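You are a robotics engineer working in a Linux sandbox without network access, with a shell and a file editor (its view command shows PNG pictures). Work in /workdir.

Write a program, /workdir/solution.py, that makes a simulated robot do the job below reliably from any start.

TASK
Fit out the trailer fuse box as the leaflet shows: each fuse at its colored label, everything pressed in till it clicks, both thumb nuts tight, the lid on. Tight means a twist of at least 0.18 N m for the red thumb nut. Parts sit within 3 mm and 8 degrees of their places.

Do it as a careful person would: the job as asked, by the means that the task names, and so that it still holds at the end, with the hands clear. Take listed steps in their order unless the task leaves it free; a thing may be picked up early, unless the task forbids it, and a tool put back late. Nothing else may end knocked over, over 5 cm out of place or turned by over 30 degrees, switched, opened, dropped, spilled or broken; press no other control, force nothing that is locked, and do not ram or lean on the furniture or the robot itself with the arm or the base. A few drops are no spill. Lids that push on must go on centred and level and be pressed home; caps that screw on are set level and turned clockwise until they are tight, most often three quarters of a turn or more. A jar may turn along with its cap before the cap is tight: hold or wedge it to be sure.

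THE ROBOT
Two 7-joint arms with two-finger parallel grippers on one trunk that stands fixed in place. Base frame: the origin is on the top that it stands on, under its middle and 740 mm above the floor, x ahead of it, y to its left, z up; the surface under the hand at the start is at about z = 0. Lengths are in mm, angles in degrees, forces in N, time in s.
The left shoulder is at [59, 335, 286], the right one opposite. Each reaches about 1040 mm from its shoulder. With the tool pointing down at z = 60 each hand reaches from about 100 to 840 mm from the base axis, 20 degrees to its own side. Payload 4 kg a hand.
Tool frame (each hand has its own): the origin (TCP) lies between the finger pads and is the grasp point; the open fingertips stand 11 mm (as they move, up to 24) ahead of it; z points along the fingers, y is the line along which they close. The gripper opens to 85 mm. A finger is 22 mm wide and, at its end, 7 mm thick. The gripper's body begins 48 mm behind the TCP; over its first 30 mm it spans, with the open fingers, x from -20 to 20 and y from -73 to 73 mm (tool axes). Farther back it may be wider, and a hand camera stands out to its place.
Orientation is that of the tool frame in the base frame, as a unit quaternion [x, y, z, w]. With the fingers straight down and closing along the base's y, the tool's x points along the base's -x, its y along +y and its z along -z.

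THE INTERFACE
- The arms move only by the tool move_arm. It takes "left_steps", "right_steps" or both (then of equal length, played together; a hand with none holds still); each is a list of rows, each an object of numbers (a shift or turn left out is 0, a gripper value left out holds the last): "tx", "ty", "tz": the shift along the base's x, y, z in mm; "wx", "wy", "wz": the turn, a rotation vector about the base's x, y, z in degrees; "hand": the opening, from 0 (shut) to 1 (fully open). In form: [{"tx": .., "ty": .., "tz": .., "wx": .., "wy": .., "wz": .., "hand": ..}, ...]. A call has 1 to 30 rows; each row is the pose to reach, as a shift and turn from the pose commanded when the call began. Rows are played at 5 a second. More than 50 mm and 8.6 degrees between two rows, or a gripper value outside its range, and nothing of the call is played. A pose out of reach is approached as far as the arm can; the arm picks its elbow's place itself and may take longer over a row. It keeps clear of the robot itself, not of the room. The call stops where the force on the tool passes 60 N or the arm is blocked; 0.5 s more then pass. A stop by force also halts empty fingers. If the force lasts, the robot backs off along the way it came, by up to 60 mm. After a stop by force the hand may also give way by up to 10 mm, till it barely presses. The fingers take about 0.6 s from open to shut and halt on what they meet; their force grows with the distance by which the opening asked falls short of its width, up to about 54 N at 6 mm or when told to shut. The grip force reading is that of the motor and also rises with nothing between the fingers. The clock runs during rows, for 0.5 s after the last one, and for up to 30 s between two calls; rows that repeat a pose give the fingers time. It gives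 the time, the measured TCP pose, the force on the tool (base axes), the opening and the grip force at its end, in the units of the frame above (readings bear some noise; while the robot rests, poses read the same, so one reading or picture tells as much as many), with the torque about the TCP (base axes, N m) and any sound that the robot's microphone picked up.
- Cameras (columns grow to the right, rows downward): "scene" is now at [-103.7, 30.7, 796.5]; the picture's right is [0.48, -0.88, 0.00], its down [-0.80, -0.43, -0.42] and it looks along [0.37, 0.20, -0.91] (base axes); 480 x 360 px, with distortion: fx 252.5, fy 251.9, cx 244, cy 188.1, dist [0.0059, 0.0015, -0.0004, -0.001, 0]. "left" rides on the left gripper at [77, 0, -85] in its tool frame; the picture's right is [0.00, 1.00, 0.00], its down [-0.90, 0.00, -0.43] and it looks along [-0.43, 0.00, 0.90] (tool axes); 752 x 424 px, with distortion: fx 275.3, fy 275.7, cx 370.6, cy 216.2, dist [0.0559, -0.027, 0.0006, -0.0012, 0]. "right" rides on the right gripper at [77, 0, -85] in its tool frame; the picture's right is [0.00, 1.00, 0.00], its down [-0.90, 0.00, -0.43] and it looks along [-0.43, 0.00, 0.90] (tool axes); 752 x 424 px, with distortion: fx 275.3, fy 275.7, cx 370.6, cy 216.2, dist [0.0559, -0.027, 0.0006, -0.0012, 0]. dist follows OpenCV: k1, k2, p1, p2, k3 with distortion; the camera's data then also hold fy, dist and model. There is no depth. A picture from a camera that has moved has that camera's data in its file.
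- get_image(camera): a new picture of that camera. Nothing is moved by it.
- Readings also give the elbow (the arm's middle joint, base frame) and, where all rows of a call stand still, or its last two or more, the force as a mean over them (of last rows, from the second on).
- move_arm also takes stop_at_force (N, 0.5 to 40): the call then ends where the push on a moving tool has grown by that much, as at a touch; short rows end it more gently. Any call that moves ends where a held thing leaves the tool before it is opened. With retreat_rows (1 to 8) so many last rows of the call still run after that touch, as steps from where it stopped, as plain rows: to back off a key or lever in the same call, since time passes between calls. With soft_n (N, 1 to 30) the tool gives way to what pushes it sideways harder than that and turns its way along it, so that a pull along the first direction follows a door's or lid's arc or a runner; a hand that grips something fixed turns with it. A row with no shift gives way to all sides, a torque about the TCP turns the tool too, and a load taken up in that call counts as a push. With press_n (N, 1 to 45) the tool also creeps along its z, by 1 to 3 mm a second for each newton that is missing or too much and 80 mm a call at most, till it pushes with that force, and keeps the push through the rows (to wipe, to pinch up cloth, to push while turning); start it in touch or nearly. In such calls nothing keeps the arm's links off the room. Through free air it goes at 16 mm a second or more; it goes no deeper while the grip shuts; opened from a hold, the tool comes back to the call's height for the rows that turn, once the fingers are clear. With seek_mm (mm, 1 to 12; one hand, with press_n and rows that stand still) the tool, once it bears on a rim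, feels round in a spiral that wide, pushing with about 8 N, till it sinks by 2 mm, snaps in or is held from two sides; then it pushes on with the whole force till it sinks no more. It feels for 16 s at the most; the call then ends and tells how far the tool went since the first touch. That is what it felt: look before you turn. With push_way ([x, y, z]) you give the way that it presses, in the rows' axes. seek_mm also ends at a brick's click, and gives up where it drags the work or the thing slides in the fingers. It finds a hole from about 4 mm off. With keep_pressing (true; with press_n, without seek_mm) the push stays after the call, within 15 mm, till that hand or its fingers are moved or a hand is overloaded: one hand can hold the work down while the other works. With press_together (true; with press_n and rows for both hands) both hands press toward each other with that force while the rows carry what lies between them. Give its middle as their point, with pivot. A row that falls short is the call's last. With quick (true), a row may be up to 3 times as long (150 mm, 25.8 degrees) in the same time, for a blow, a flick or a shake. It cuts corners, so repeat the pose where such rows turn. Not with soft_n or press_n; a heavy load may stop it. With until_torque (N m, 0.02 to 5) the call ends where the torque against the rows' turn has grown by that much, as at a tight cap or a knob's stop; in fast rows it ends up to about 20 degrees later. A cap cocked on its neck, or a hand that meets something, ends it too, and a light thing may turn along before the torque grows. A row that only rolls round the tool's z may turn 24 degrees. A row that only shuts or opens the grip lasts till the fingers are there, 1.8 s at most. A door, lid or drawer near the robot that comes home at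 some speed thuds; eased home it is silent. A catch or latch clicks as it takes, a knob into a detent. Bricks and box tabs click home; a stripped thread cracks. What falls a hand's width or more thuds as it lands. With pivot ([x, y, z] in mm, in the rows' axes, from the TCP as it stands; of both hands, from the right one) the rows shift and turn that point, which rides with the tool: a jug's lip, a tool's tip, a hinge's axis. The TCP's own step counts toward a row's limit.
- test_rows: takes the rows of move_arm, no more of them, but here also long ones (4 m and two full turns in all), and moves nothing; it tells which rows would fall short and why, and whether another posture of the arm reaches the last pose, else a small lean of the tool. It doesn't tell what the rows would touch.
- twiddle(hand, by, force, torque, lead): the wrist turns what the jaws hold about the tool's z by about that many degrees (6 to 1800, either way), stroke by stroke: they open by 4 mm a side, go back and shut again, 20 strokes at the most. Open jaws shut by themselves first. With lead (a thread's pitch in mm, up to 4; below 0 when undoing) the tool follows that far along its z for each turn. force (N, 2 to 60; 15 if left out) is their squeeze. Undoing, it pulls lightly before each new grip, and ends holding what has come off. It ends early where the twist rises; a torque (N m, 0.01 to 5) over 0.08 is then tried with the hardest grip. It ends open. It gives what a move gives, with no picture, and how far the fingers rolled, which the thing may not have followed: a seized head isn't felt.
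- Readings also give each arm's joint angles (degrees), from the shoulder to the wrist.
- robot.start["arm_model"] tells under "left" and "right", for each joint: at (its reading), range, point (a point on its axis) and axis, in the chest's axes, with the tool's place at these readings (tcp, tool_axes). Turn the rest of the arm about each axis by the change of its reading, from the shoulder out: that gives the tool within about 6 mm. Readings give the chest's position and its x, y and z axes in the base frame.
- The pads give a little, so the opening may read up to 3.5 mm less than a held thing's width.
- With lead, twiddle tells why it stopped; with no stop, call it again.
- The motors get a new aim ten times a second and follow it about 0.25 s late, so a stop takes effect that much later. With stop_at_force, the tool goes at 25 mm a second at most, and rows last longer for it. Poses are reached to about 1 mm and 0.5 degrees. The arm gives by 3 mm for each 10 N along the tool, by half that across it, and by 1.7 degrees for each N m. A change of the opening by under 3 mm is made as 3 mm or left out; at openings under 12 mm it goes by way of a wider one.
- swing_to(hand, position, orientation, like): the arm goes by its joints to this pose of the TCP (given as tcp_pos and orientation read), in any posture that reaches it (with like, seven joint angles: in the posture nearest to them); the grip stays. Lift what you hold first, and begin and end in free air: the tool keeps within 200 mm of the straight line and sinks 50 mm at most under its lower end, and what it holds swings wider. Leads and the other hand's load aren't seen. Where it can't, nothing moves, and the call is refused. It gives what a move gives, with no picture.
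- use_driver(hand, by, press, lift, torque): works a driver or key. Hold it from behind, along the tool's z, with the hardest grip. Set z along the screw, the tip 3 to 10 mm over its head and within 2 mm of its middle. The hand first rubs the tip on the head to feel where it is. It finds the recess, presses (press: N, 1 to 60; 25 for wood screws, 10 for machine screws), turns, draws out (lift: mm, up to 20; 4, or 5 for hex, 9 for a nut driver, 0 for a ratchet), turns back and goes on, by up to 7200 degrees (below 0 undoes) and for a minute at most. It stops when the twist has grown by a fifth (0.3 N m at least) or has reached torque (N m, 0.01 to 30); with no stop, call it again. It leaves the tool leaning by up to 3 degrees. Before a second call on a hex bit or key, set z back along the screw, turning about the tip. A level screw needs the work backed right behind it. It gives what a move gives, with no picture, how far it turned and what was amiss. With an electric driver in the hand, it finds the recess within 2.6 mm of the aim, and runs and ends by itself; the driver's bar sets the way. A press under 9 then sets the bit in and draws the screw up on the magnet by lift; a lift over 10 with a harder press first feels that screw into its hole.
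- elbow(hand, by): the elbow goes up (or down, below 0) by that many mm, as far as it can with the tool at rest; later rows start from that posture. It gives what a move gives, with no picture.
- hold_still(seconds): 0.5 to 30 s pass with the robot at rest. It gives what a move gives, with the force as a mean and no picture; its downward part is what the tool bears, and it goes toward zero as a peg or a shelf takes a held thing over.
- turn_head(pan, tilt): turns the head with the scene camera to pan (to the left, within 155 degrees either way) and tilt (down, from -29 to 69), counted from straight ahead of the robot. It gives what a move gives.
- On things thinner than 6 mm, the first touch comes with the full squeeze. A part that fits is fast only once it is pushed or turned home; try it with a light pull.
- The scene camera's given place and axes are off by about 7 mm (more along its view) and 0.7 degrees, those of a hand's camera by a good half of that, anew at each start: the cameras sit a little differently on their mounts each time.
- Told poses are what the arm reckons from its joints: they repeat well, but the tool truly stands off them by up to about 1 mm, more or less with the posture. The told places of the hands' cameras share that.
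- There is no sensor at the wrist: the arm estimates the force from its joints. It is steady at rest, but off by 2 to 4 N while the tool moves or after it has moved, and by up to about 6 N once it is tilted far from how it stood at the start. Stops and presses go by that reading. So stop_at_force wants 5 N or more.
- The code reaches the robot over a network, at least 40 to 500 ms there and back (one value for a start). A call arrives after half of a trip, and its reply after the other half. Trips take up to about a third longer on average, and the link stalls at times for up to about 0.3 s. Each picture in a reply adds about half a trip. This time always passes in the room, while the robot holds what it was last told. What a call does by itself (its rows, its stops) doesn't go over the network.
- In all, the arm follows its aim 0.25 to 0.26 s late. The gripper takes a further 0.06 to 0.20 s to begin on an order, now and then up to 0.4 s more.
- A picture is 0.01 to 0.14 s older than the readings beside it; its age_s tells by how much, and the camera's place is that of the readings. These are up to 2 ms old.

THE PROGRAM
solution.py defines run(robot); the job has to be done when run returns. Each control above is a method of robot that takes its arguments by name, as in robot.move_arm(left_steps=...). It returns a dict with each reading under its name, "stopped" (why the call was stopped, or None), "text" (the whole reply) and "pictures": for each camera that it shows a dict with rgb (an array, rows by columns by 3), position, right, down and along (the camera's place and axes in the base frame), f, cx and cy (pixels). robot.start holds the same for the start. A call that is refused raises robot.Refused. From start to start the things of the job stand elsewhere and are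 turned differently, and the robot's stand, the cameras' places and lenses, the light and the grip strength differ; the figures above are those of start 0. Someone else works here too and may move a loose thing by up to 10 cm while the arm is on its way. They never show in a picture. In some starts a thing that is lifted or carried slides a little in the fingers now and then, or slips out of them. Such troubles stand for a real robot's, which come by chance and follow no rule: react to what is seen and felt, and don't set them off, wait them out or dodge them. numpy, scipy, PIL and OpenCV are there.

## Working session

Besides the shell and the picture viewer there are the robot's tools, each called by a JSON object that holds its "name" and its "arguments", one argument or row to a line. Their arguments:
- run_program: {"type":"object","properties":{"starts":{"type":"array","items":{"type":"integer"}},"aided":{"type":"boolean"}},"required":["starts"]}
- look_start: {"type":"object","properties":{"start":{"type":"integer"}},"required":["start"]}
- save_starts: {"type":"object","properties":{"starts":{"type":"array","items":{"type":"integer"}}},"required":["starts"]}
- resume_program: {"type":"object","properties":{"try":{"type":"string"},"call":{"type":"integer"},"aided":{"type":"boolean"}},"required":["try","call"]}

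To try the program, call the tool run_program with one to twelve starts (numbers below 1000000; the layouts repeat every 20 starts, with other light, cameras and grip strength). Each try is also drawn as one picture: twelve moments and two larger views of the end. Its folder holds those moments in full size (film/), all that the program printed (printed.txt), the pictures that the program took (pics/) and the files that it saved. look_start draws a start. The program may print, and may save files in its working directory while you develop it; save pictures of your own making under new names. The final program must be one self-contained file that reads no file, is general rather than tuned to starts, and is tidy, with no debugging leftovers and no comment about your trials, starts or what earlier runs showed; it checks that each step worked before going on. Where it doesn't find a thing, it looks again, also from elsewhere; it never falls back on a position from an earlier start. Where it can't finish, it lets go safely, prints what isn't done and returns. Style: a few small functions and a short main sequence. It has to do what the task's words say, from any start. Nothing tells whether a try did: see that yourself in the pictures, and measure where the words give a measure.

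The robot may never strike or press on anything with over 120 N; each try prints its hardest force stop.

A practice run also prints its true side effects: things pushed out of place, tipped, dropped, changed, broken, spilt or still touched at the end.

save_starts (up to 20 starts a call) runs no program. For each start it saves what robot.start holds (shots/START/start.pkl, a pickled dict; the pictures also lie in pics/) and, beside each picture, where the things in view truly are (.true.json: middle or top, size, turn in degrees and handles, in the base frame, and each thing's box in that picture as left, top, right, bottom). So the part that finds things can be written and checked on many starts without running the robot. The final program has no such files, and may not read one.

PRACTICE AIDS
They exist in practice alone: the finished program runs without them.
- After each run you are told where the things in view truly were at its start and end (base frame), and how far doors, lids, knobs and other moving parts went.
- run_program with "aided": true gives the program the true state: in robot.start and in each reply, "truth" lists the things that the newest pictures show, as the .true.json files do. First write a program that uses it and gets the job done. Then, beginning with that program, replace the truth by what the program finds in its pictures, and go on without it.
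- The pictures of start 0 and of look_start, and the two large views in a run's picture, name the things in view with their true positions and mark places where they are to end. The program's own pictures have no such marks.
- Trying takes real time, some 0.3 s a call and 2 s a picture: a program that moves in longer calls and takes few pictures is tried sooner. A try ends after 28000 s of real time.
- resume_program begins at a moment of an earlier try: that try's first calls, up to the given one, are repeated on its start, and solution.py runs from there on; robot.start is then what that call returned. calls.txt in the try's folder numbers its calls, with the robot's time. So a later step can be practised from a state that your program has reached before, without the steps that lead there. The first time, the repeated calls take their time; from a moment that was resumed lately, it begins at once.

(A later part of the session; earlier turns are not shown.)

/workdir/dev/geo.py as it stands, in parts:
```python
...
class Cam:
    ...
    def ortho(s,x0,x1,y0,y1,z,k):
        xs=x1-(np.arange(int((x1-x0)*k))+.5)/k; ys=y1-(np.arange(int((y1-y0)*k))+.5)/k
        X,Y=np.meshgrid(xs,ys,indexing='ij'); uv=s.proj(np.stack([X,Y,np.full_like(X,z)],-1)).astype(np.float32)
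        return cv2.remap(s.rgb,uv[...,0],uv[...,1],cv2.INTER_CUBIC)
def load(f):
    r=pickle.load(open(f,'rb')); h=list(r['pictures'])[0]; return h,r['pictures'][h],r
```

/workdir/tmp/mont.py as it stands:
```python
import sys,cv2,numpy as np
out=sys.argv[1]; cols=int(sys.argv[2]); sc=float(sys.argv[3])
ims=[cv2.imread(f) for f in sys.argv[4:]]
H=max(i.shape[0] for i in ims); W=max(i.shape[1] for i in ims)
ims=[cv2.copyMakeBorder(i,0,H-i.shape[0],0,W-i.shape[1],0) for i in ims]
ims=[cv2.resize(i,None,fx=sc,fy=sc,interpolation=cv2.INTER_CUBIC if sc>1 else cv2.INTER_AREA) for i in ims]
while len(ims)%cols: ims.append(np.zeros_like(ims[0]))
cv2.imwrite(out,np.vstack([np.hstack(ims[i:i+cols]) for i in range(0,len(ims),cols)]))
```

View /workdir/tmp/m.png

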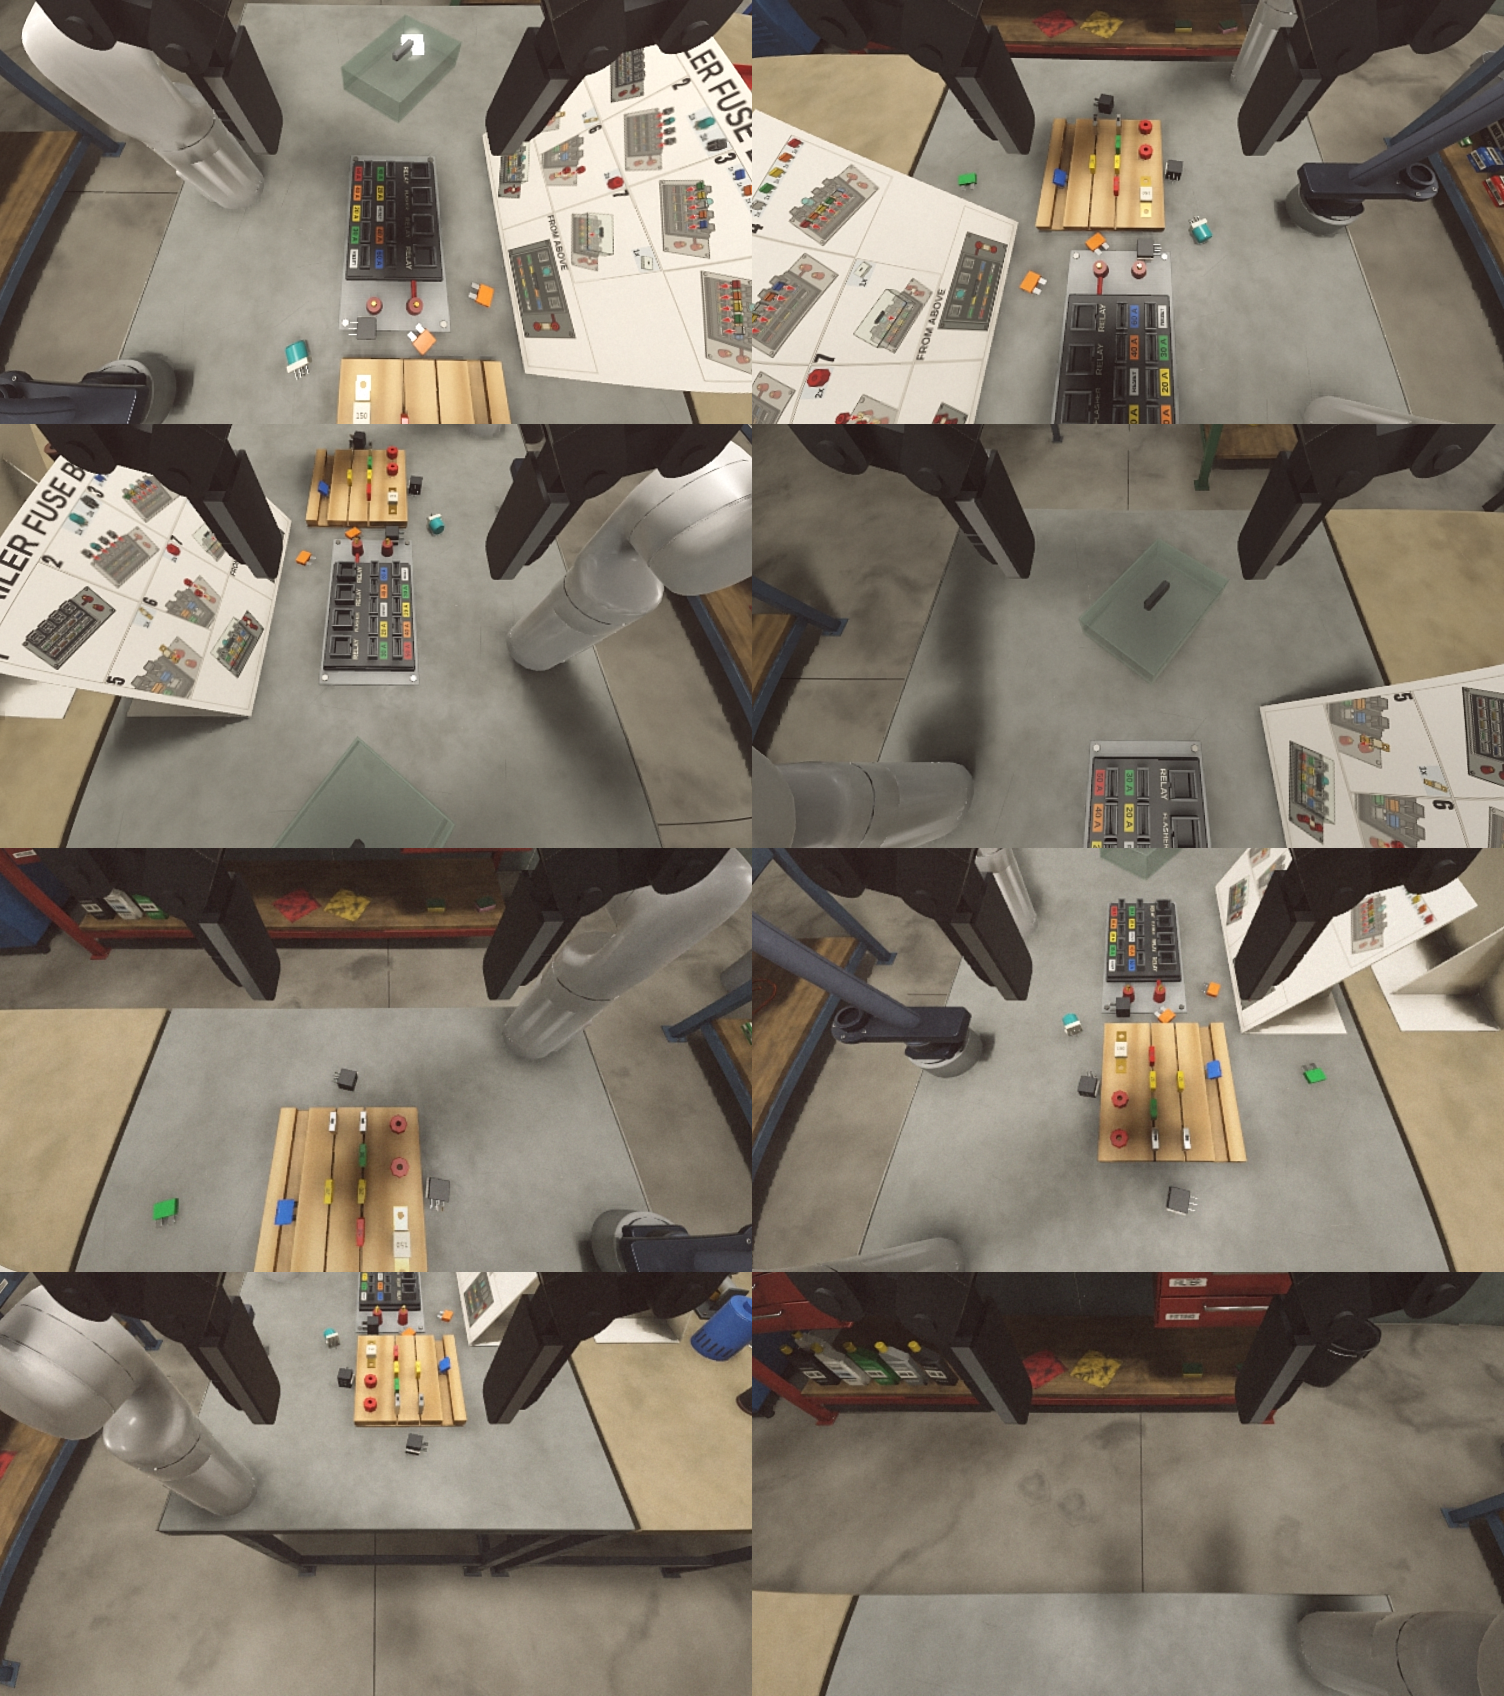

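```bash
cd /workdir/dev; cat > leaf.py <<'E'
from geo import *
np.set_printoptions(precision=2,suppress=True)
d=pickle.load(open('../runs/010_start3/survey.pk','rb')); C=[Cam(x[1]) for x in d]
def ray(i,u,v): return C[i].p,C[i].ray([751-(u%752),423-(v%424)])[0]
def onz(i,u,v,z=0):
    p,r=ray(i,u,v); return p+r*(z-p[2])/r[2]
print('bl',onz(0,483,133),onz(2,251,716),onz(3,1261,706)); print('br',onz(0,524,373),onz(1,1018,222),onz(2,291,521),onz(5,1241,1031))
print('foot back right',onz(5,1347,1033))
bl=onz(2,251,716); br=onz(1,1018,222); e=(bl-br)/np.linalg.norm(bl-br); print(np.linalg.norm(bl-br))
for i,u,v,o in((5,1477,904,br),(5,1360,968,br),(1,752,112,br),(2,0,673,bl),(3,1503,659,bl)):
    p,r=ray(i,u,v); q=p+r*((o-p)@e)/(r@e)-o; print(q,np.linalg.norm(q),np.degrees(np.arctan2(np.hypot(*q[:2]),q[2])))
for s in range(4):
    d=pickle.load(open(f'../runs/010_start{s}/survey.pk','rb'))
    for x in d:
        c=Cam(x[1]); o=c.ortho(120,420,-350,500,0,.2).reshape(-1,3).astype(float); o=o[o.min(1)>40]; m=np.median(o/o.mean(1,keepdims=True),0); print(s,x[0],m*100,np.median(o).round(),end=' | ')
    print()
E
python leaf.py
```

```text
bl [545.64 468.57   0.  ] [536.83 456.7    0.  ] [541.31 457.46   0.  ]
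br [534.14  34.03   0.  ] [536.31  33.78   0.  ] [530.99  29.89   0.  ] [540.18  44.79   0.  ]
foot back right [736.71  39.35   0.  ]
422.92864430986975
[144.5   -0.18 273.16] 309.02301822660945 27.879364183572825
[ 90.79  -0.11 179.53] 201.18162296103603 26.82702099783532
[154.59  -0.19 267.02] 308.5390910917869 30.068444406034978
[120.91  -0.15 232.14] 261.74459653848015 27.512879384193635
[125.34  -0.15 227.11] 259.39579702143607 28.893853685609766
0 left [104.2  100.77  95.06] 121.0 | 0 left [104.01 101.    95.21] 129.0 | 0 left [103.57 100.95  95.56] 136.0 | 0 left [103.2  100.79  95.94] 124.0 | 0 right [105.   101.53  93.64] 137.0 | 0 right [104.01 101.31  94.82] 132.0 | 0 right [104.18 101.45  94.66] 141.0 | 0 right [102.9  101.21  95.87] 154.0 | 
1 left [110.13  99.52  90.4 ] 116.0 | 1 left [110.71  99.7   89.89] 118.0 | 1 left [110.    99.75  90.39] 127.0 | 1 left [109.15  99.75  91.15] 132.0 | 1 right [109.02 102.53  88.5 ] 144.0 | 1 right [108.18 102.38  89.51] 138.0 | 1 right [108.56 102.63  89.14] 125.0 | 1 right [106.96 102.33  90.77] 166.0 | 
2 left [104.73 100.51  94.74] 110.0 | 2 left [104.79 100.55  94.64] 115.0 | 2 left [104.79 100.54  94.69] 118.0 | 2 left [104.42 100.48  95.1 ] 132.0 | 2 right [103.6  100.44  96.  ] 143.0 | 2 right [103.57 100.29  96.12] 131.0 | 2 right [103.54 100.42  96.15] 153.0 | 2 right [103.1  100.22  96.62] 152.0 | 
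3 left [105.46 101.69  92.72] 142.0 | 3 left [105.45 101.75  92.75] 144.0 | 3 left [105.3  101.75  92.96] 143.0 | 3 left [105.12 101.69  93.15] 126.0 | 3 right [105.56 101.58  92.82] 137.0 | 3 right [105.15 101.47  93.38] 148.0 | 3 right [105.   101.54  93.56] 159.0 | 3 right [104.44 101.24  94.28] 145.0 | 
```

```bash
cd /workdir/dev
ls; cat fitbox.py 2>/dev/null | head -50; ls ../runs/005_start0/*.pkl ../runs/006_start0/*.pkl ../runs/003_start0/*.pkl | xargs -n1 basename | tr '\n' ' '
```

```text
ba.py
cal0.pkl
cal1.pkl
cal2.pkl
ef.py
fing.py
fitbox.py
fitbox2.py
fitlid.py
fitrack.py
geo.py
kin0.py
leaf.py
lid0.py
parts0.py
sweep.py
from ef import *
views=V(['003_start0/box%d'%i for i in range(4)]+['005_start0/'+n for n in 'box0 box1 box2 box3 near3 near4 near5 near6 low0'.split()]+['006_start0/box%d'%i for i in range(14)])
cal={'left':pickle.load(open('cal0.pkl','rb'))['left'],'right':np.array([0,0,0,-.38,.36,0])}
def labels(p):
    return [e for x in(p['lx1'],p['lx2']) for i in range(5) for e in rect(x,p['ly']+(i-2)*p['lp'],p['lz'],p['lh'],p['lw'])]
def occl(p):
    return [((x-p['hl']/2,p['ly']+(i-2)*p['lp']-p['hw']/2,0),(x+p['hl']/2,p['ly']+(i-2)*p['lp']+p['hw']/2,p['hz'])) for x in(p['hx1'],p['hx2']) for i in range(5)]+[((p['sx']-p['sw']/2,p['sy']+(i-1.5)*p['sp']-p['sw']/2,0),(p['sx']+p['sw']/2,p['sy']+(i-1.5)*p['sp']+p['sw']/2,p['sz'])) for i in range(4)]
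p=dict(lx1=225.7,lx2=185.7,ly=270.3,lp=40,lz=22,lh=12.4,lw=30.6,hx1=245,hx2=208,hl=17,hw=36,hz=39.5,sx=297,sy=270,sp=52,sw=35,sz=40)
def m1(p): return labels(p),occl(p)
L=[v for v in views if v[0]=='left']
p,cal=fit(m1,p,L,cal,free=['lx1','lx2','ly','lp','lz','lh','lw'],rs=(8,5,3,2)); print(p,cal)
_,cal=fit(m1,p,[v for v in views if v[0]=='right'],cal,free=[],rs=(12,8,5,3,2)); print(cal)
p,cal=fit(m1,p,views,cal,free=['lx1','lx2','ly','lp','lz','lh','lw'],rs=(2,2),shift=True); print(p,cal)
pickle.dump(cal,open('cal1.pkl','wb'))
import sweep
c=views[2][1]; c2=views[17][1]
cv2.imwrite('../tmp/a.png',np.hstack([sweep.grid((255*(k.ortho(170,335,105,265,39.5,5)/255.)**.7).astype(np.uint8),170,335,105,265,5) for k in(c,views[18][1])]))
box0.pkl box1.pkl box2.pkl box3.pkl leaf0.pkl leaf1.pkl leaf2.pkl leaf3.pkl leaf4.pkl lid.pkl parts.pkl rack0.pkl rack1.pkl rack2.pkl box0.pkl box1.pkl box2.pkl box3.pkl box4.pkl box5.pkl box6.pkl box7.pkl grip0.pkl grip1.pkl grip2.pkl grip3.pkl low0.pkl low1.pkl near0.pkl near1.pkl near2.pkl near3.pkl near4.pkl near5.pkl near6.pkl part0.pkl part1.pkl part2.pkl part3.pkl part4.pkl part5.pkl part6.pkl rack0.pkl rack1.pkl rack2.pkl rack3.pkl rack4.pkl rack5.pkl rack6.pkl rack7.pkl scene.pkl self0.pkl self1.pkl self2.pkl box0.pkl box1.pkl box11.pkl box12.pkl box13.pkl box2.pkl box3.pkl box4.pkl box5.pkl box6.pkl box7.pkl box8.pkl box9.pkl lid0.pkl lid1.pkl lid2.pkl lid3.pkl mast0.pkl mast1.pkl mast2.pkl rack0.pkl rack1.pkl rack2.pkl rack3.pkl rack4.pkl rack5.pkl rack6.pkl scene.pkl 
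```

```bash
cd /workdir/dev; cat fitbox2.py fitrack.py fitlid.py | cut -c1-420; cd ../runs; python ../tmp/mont.py ../tmp/m.png 2 1.2 005_start0/near3.png 005_start0/near5.png 006_start0/lid1.png 005_start0/part2.png
```

```text
from ef import *
views=V(['003_start0/box%d'%i for i in range(4)]+['005_start0/'+n for n in 'box0 box1 box2 box3 near3 near4 near5 near6 low0'.split()]+['006_start0/box%d'%i for i in range(14)])
cal=pickle.load(open('cal1.pkl','rb'))
p=dict(lx1=225.7,lx2=184.7,ly=270.4,lp=40,lz=22.2,lh=12.3,lw=30.4,hx1=243.8,hx2=202.8,hl=15.7,hw=35.7,hz=39.5,sx=296.7,sy=270.4,sp=52,sw=35,sz=39,
 p1=280,p2=220,py=120.4,pz=30,pr=10.3,tz=43,tr=3.4,bx=250,by=270.4,bl=148,bw=217,qx=250,qy=243,ql=172,qw=308,qz=4,ez=12,el=155,ew=223)
def m(p):
    S=[e for x in(p['lx1'],p['lx2']) for i in range(5) for e in rect(x,p['ly']+(i-2)*p['lp'],p['lz'],p['lh'],p['lw'])]
    H=[(x,p['ly']+(i-2)*p['lp'],p['hl'],p['hw'],p['hz']) for x in(p['hx1'],p['hx2']) for i in range(5)]+[(p['sx'],p['sy']+(i-1.5)*p['sp'],p['sw'],p['sw'],p['sz']) for i in range(4)]
    H+=[(p['bx'],p['by'],p['bl'],p['bw'],p['lz']),(p['bx'],p['by'],p['el'],p['ew'],p['ez']),(p['qx'],p['qy'],p['ql'],p['qw'],p['qz'])]
    B=[]
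    for x,y,l,w,z in H: S+=rect(x,y,z,l,w); B.append(((x-l/2,y-w/2,0),(x+l/2,y+w/2,z)))
    for x in(p['p1'],p['p2']):
        S+=circ(x,p['py'],p['pz'],p['pr'])+circ(x,p['py'],p['tz'],p['tr'],8); B.append(((x-3,p['py']-3,0),(x+3,p['py']+3,p['tz'])))
    return S,B
import sys
# triangulate stud and post tops by colour
for x in(280,222):
  for nm,f in(('post',lambda im:(im[...,0]>im[...,1]*1.5)&(im[...,0]>120)),):
    pass
p,cal=fit(m,p,views,cal,rs=(6,4,3,2,1.5),shift=True); print(p,cal)
S,B=m(p)
cv2.imwrite('../tmp/a.png',np.vstack([np.hstack([draw(views[i][1],S,B,3,([250,160,25],(900,520))) for i in r]) for r in((2,22),)]))
pickle.dump(cal,open('cal2.pkl','wb'))
from ef import *
views=V(['003_start0/'+n for n in 'rack0 rack1 rack2 parts'.split()]+['005_start0/rack%d'%i for i in range(8)]+['005_start0/part%d'%i for i in range(7)]+['006_start0/rack%d'%i for i in range(8)])
cal=pickle.load(open('cal2.pkl','rb'))
p=dict(x0=177,x1=396,y0=-178,y1=41,z=22,g0=347,g1=371,fx1=260.2,fx2=305.2,fy=-69.6,fp=46,ft=9,fw=29,fz=43,bz=50,mx=207.2,my=-9.6,ml=26,mw=22,mz=35,tl=82,tw=18,tz=23,hr=4.5,hp=60,n1=-99.6,n2=-154.6,nx=207.2,nr=4,nz=41)
def m(p):
    S=rect((p['x0']+p['g0'])/2,(p['y0']+p['y1'])/2,p['z'],p['g0']-p['x0'],p['y1']-p['y0'])+rect((p['x1']+p['g1'])/2,(p['y0']+p['y1'])/2,p['z'],p['x1']-p['g1'],p['y1']-p['y0'])
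    S=[(a+(b-a)*i/4,a+(b-a)*(i+1)/4) for a,b in S for i in range(4)]
    B=[((p['x0'],p['y0'],0),(p['g0'],p['y1'],p['z'])),((p['g1'],p['y0'],0),(p['x1'],p['y1'],p['z']))]
    H=[(x,p['fy']+i*p['fp'],p['ft'],p['fw'],p['bz'] if i==-2 else p['fz']) for x,I in((p['fx1'],(-2,-1,0,1)),(p['fx2'],(-2,-1,0,2))) for i in I]+[(p['mx'],p['my'],p['mw'],p['ml'],p['mz']),(p['mx'],p['my'],p['tw'],p['tl'],p['tz'])]
    for x,y,l,w,z in H: S+=rect(x,y,z,l,w); B.append(((x-l/2,y-w/2,0),(x+l/2,y+w/2,z)))
    for s in(-1,1): S+=circ(p['mx'],p['my']+s*p['hp']/2,p['tz'],p['hr'],8)
    for y in(p['n1'],p['n2']): S+=circ(p['nx'],y,p['nz'],p['nr'],8); B.append(((p['nx']-11,y-11,0),(p['nx']+11,y+11,p['nz'])))
    return S,B
p,cal=fit(m,p,views,cal,rs=(8,6,4,3,2,1.5),shift=True,fitcal=False); print(p)
S,B=m(p)
cv2.imwrite('../tmp/a.png',np.vstack([cv2.imread('../tmp/b.png'),np.hstack([draw(views[i][1],S,B,2,(t,(900,700))) for i,t in ((1,[240,-70,25]),(2,[330,-70,25]))])]))
from ef import *
import ef
vs=V(['003_start0/lid']+['006_start0/lid%d'%i for i in range(4)])
cal=pickle.load(open('cal2.pkl','rb'))
p=dict(x=198,y=660,a=46,l=223,w=155,z=63,hl=60,hw=12,hz=77,bl=223,bw=155)
def m(p):
    R=Rot.from_euler('z',p['a'],degrees=True).as_matrix(); t=np.array([p['x'],p['y'],0])
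    S=rect(0,0,p['z'],p['l'],p['w'])+rect(0,0,0,p['bl'],p['bw'])
    S=[(a+(b-a)*i/4,a+(b-a)*(i+1)/4) for a,b in S for i in range(4)]+rect(0,0,p['hz'],p['hl'],p['hw'])*3
    return np.array(S)@R.T+t,[]
src=open('ef.py').read().replace('s>.3','s>.06').replace('np.minimum(s[ok],1.5)/1.5','np.minimum(s[ok],.3)/.3').replace('<330','<500'); exec(src)
p,cal=fit(m,p,vs,cal,rs=(8,6,4,3,2,1.5),fitcal=False); print(p)
S,B=m(p)
cv2.imwrite('../tmp/a.png',np.hstack([draw(vs[i][1],S,B,2,([198,660,40],(900,760))) for i in (3,4)]))
```

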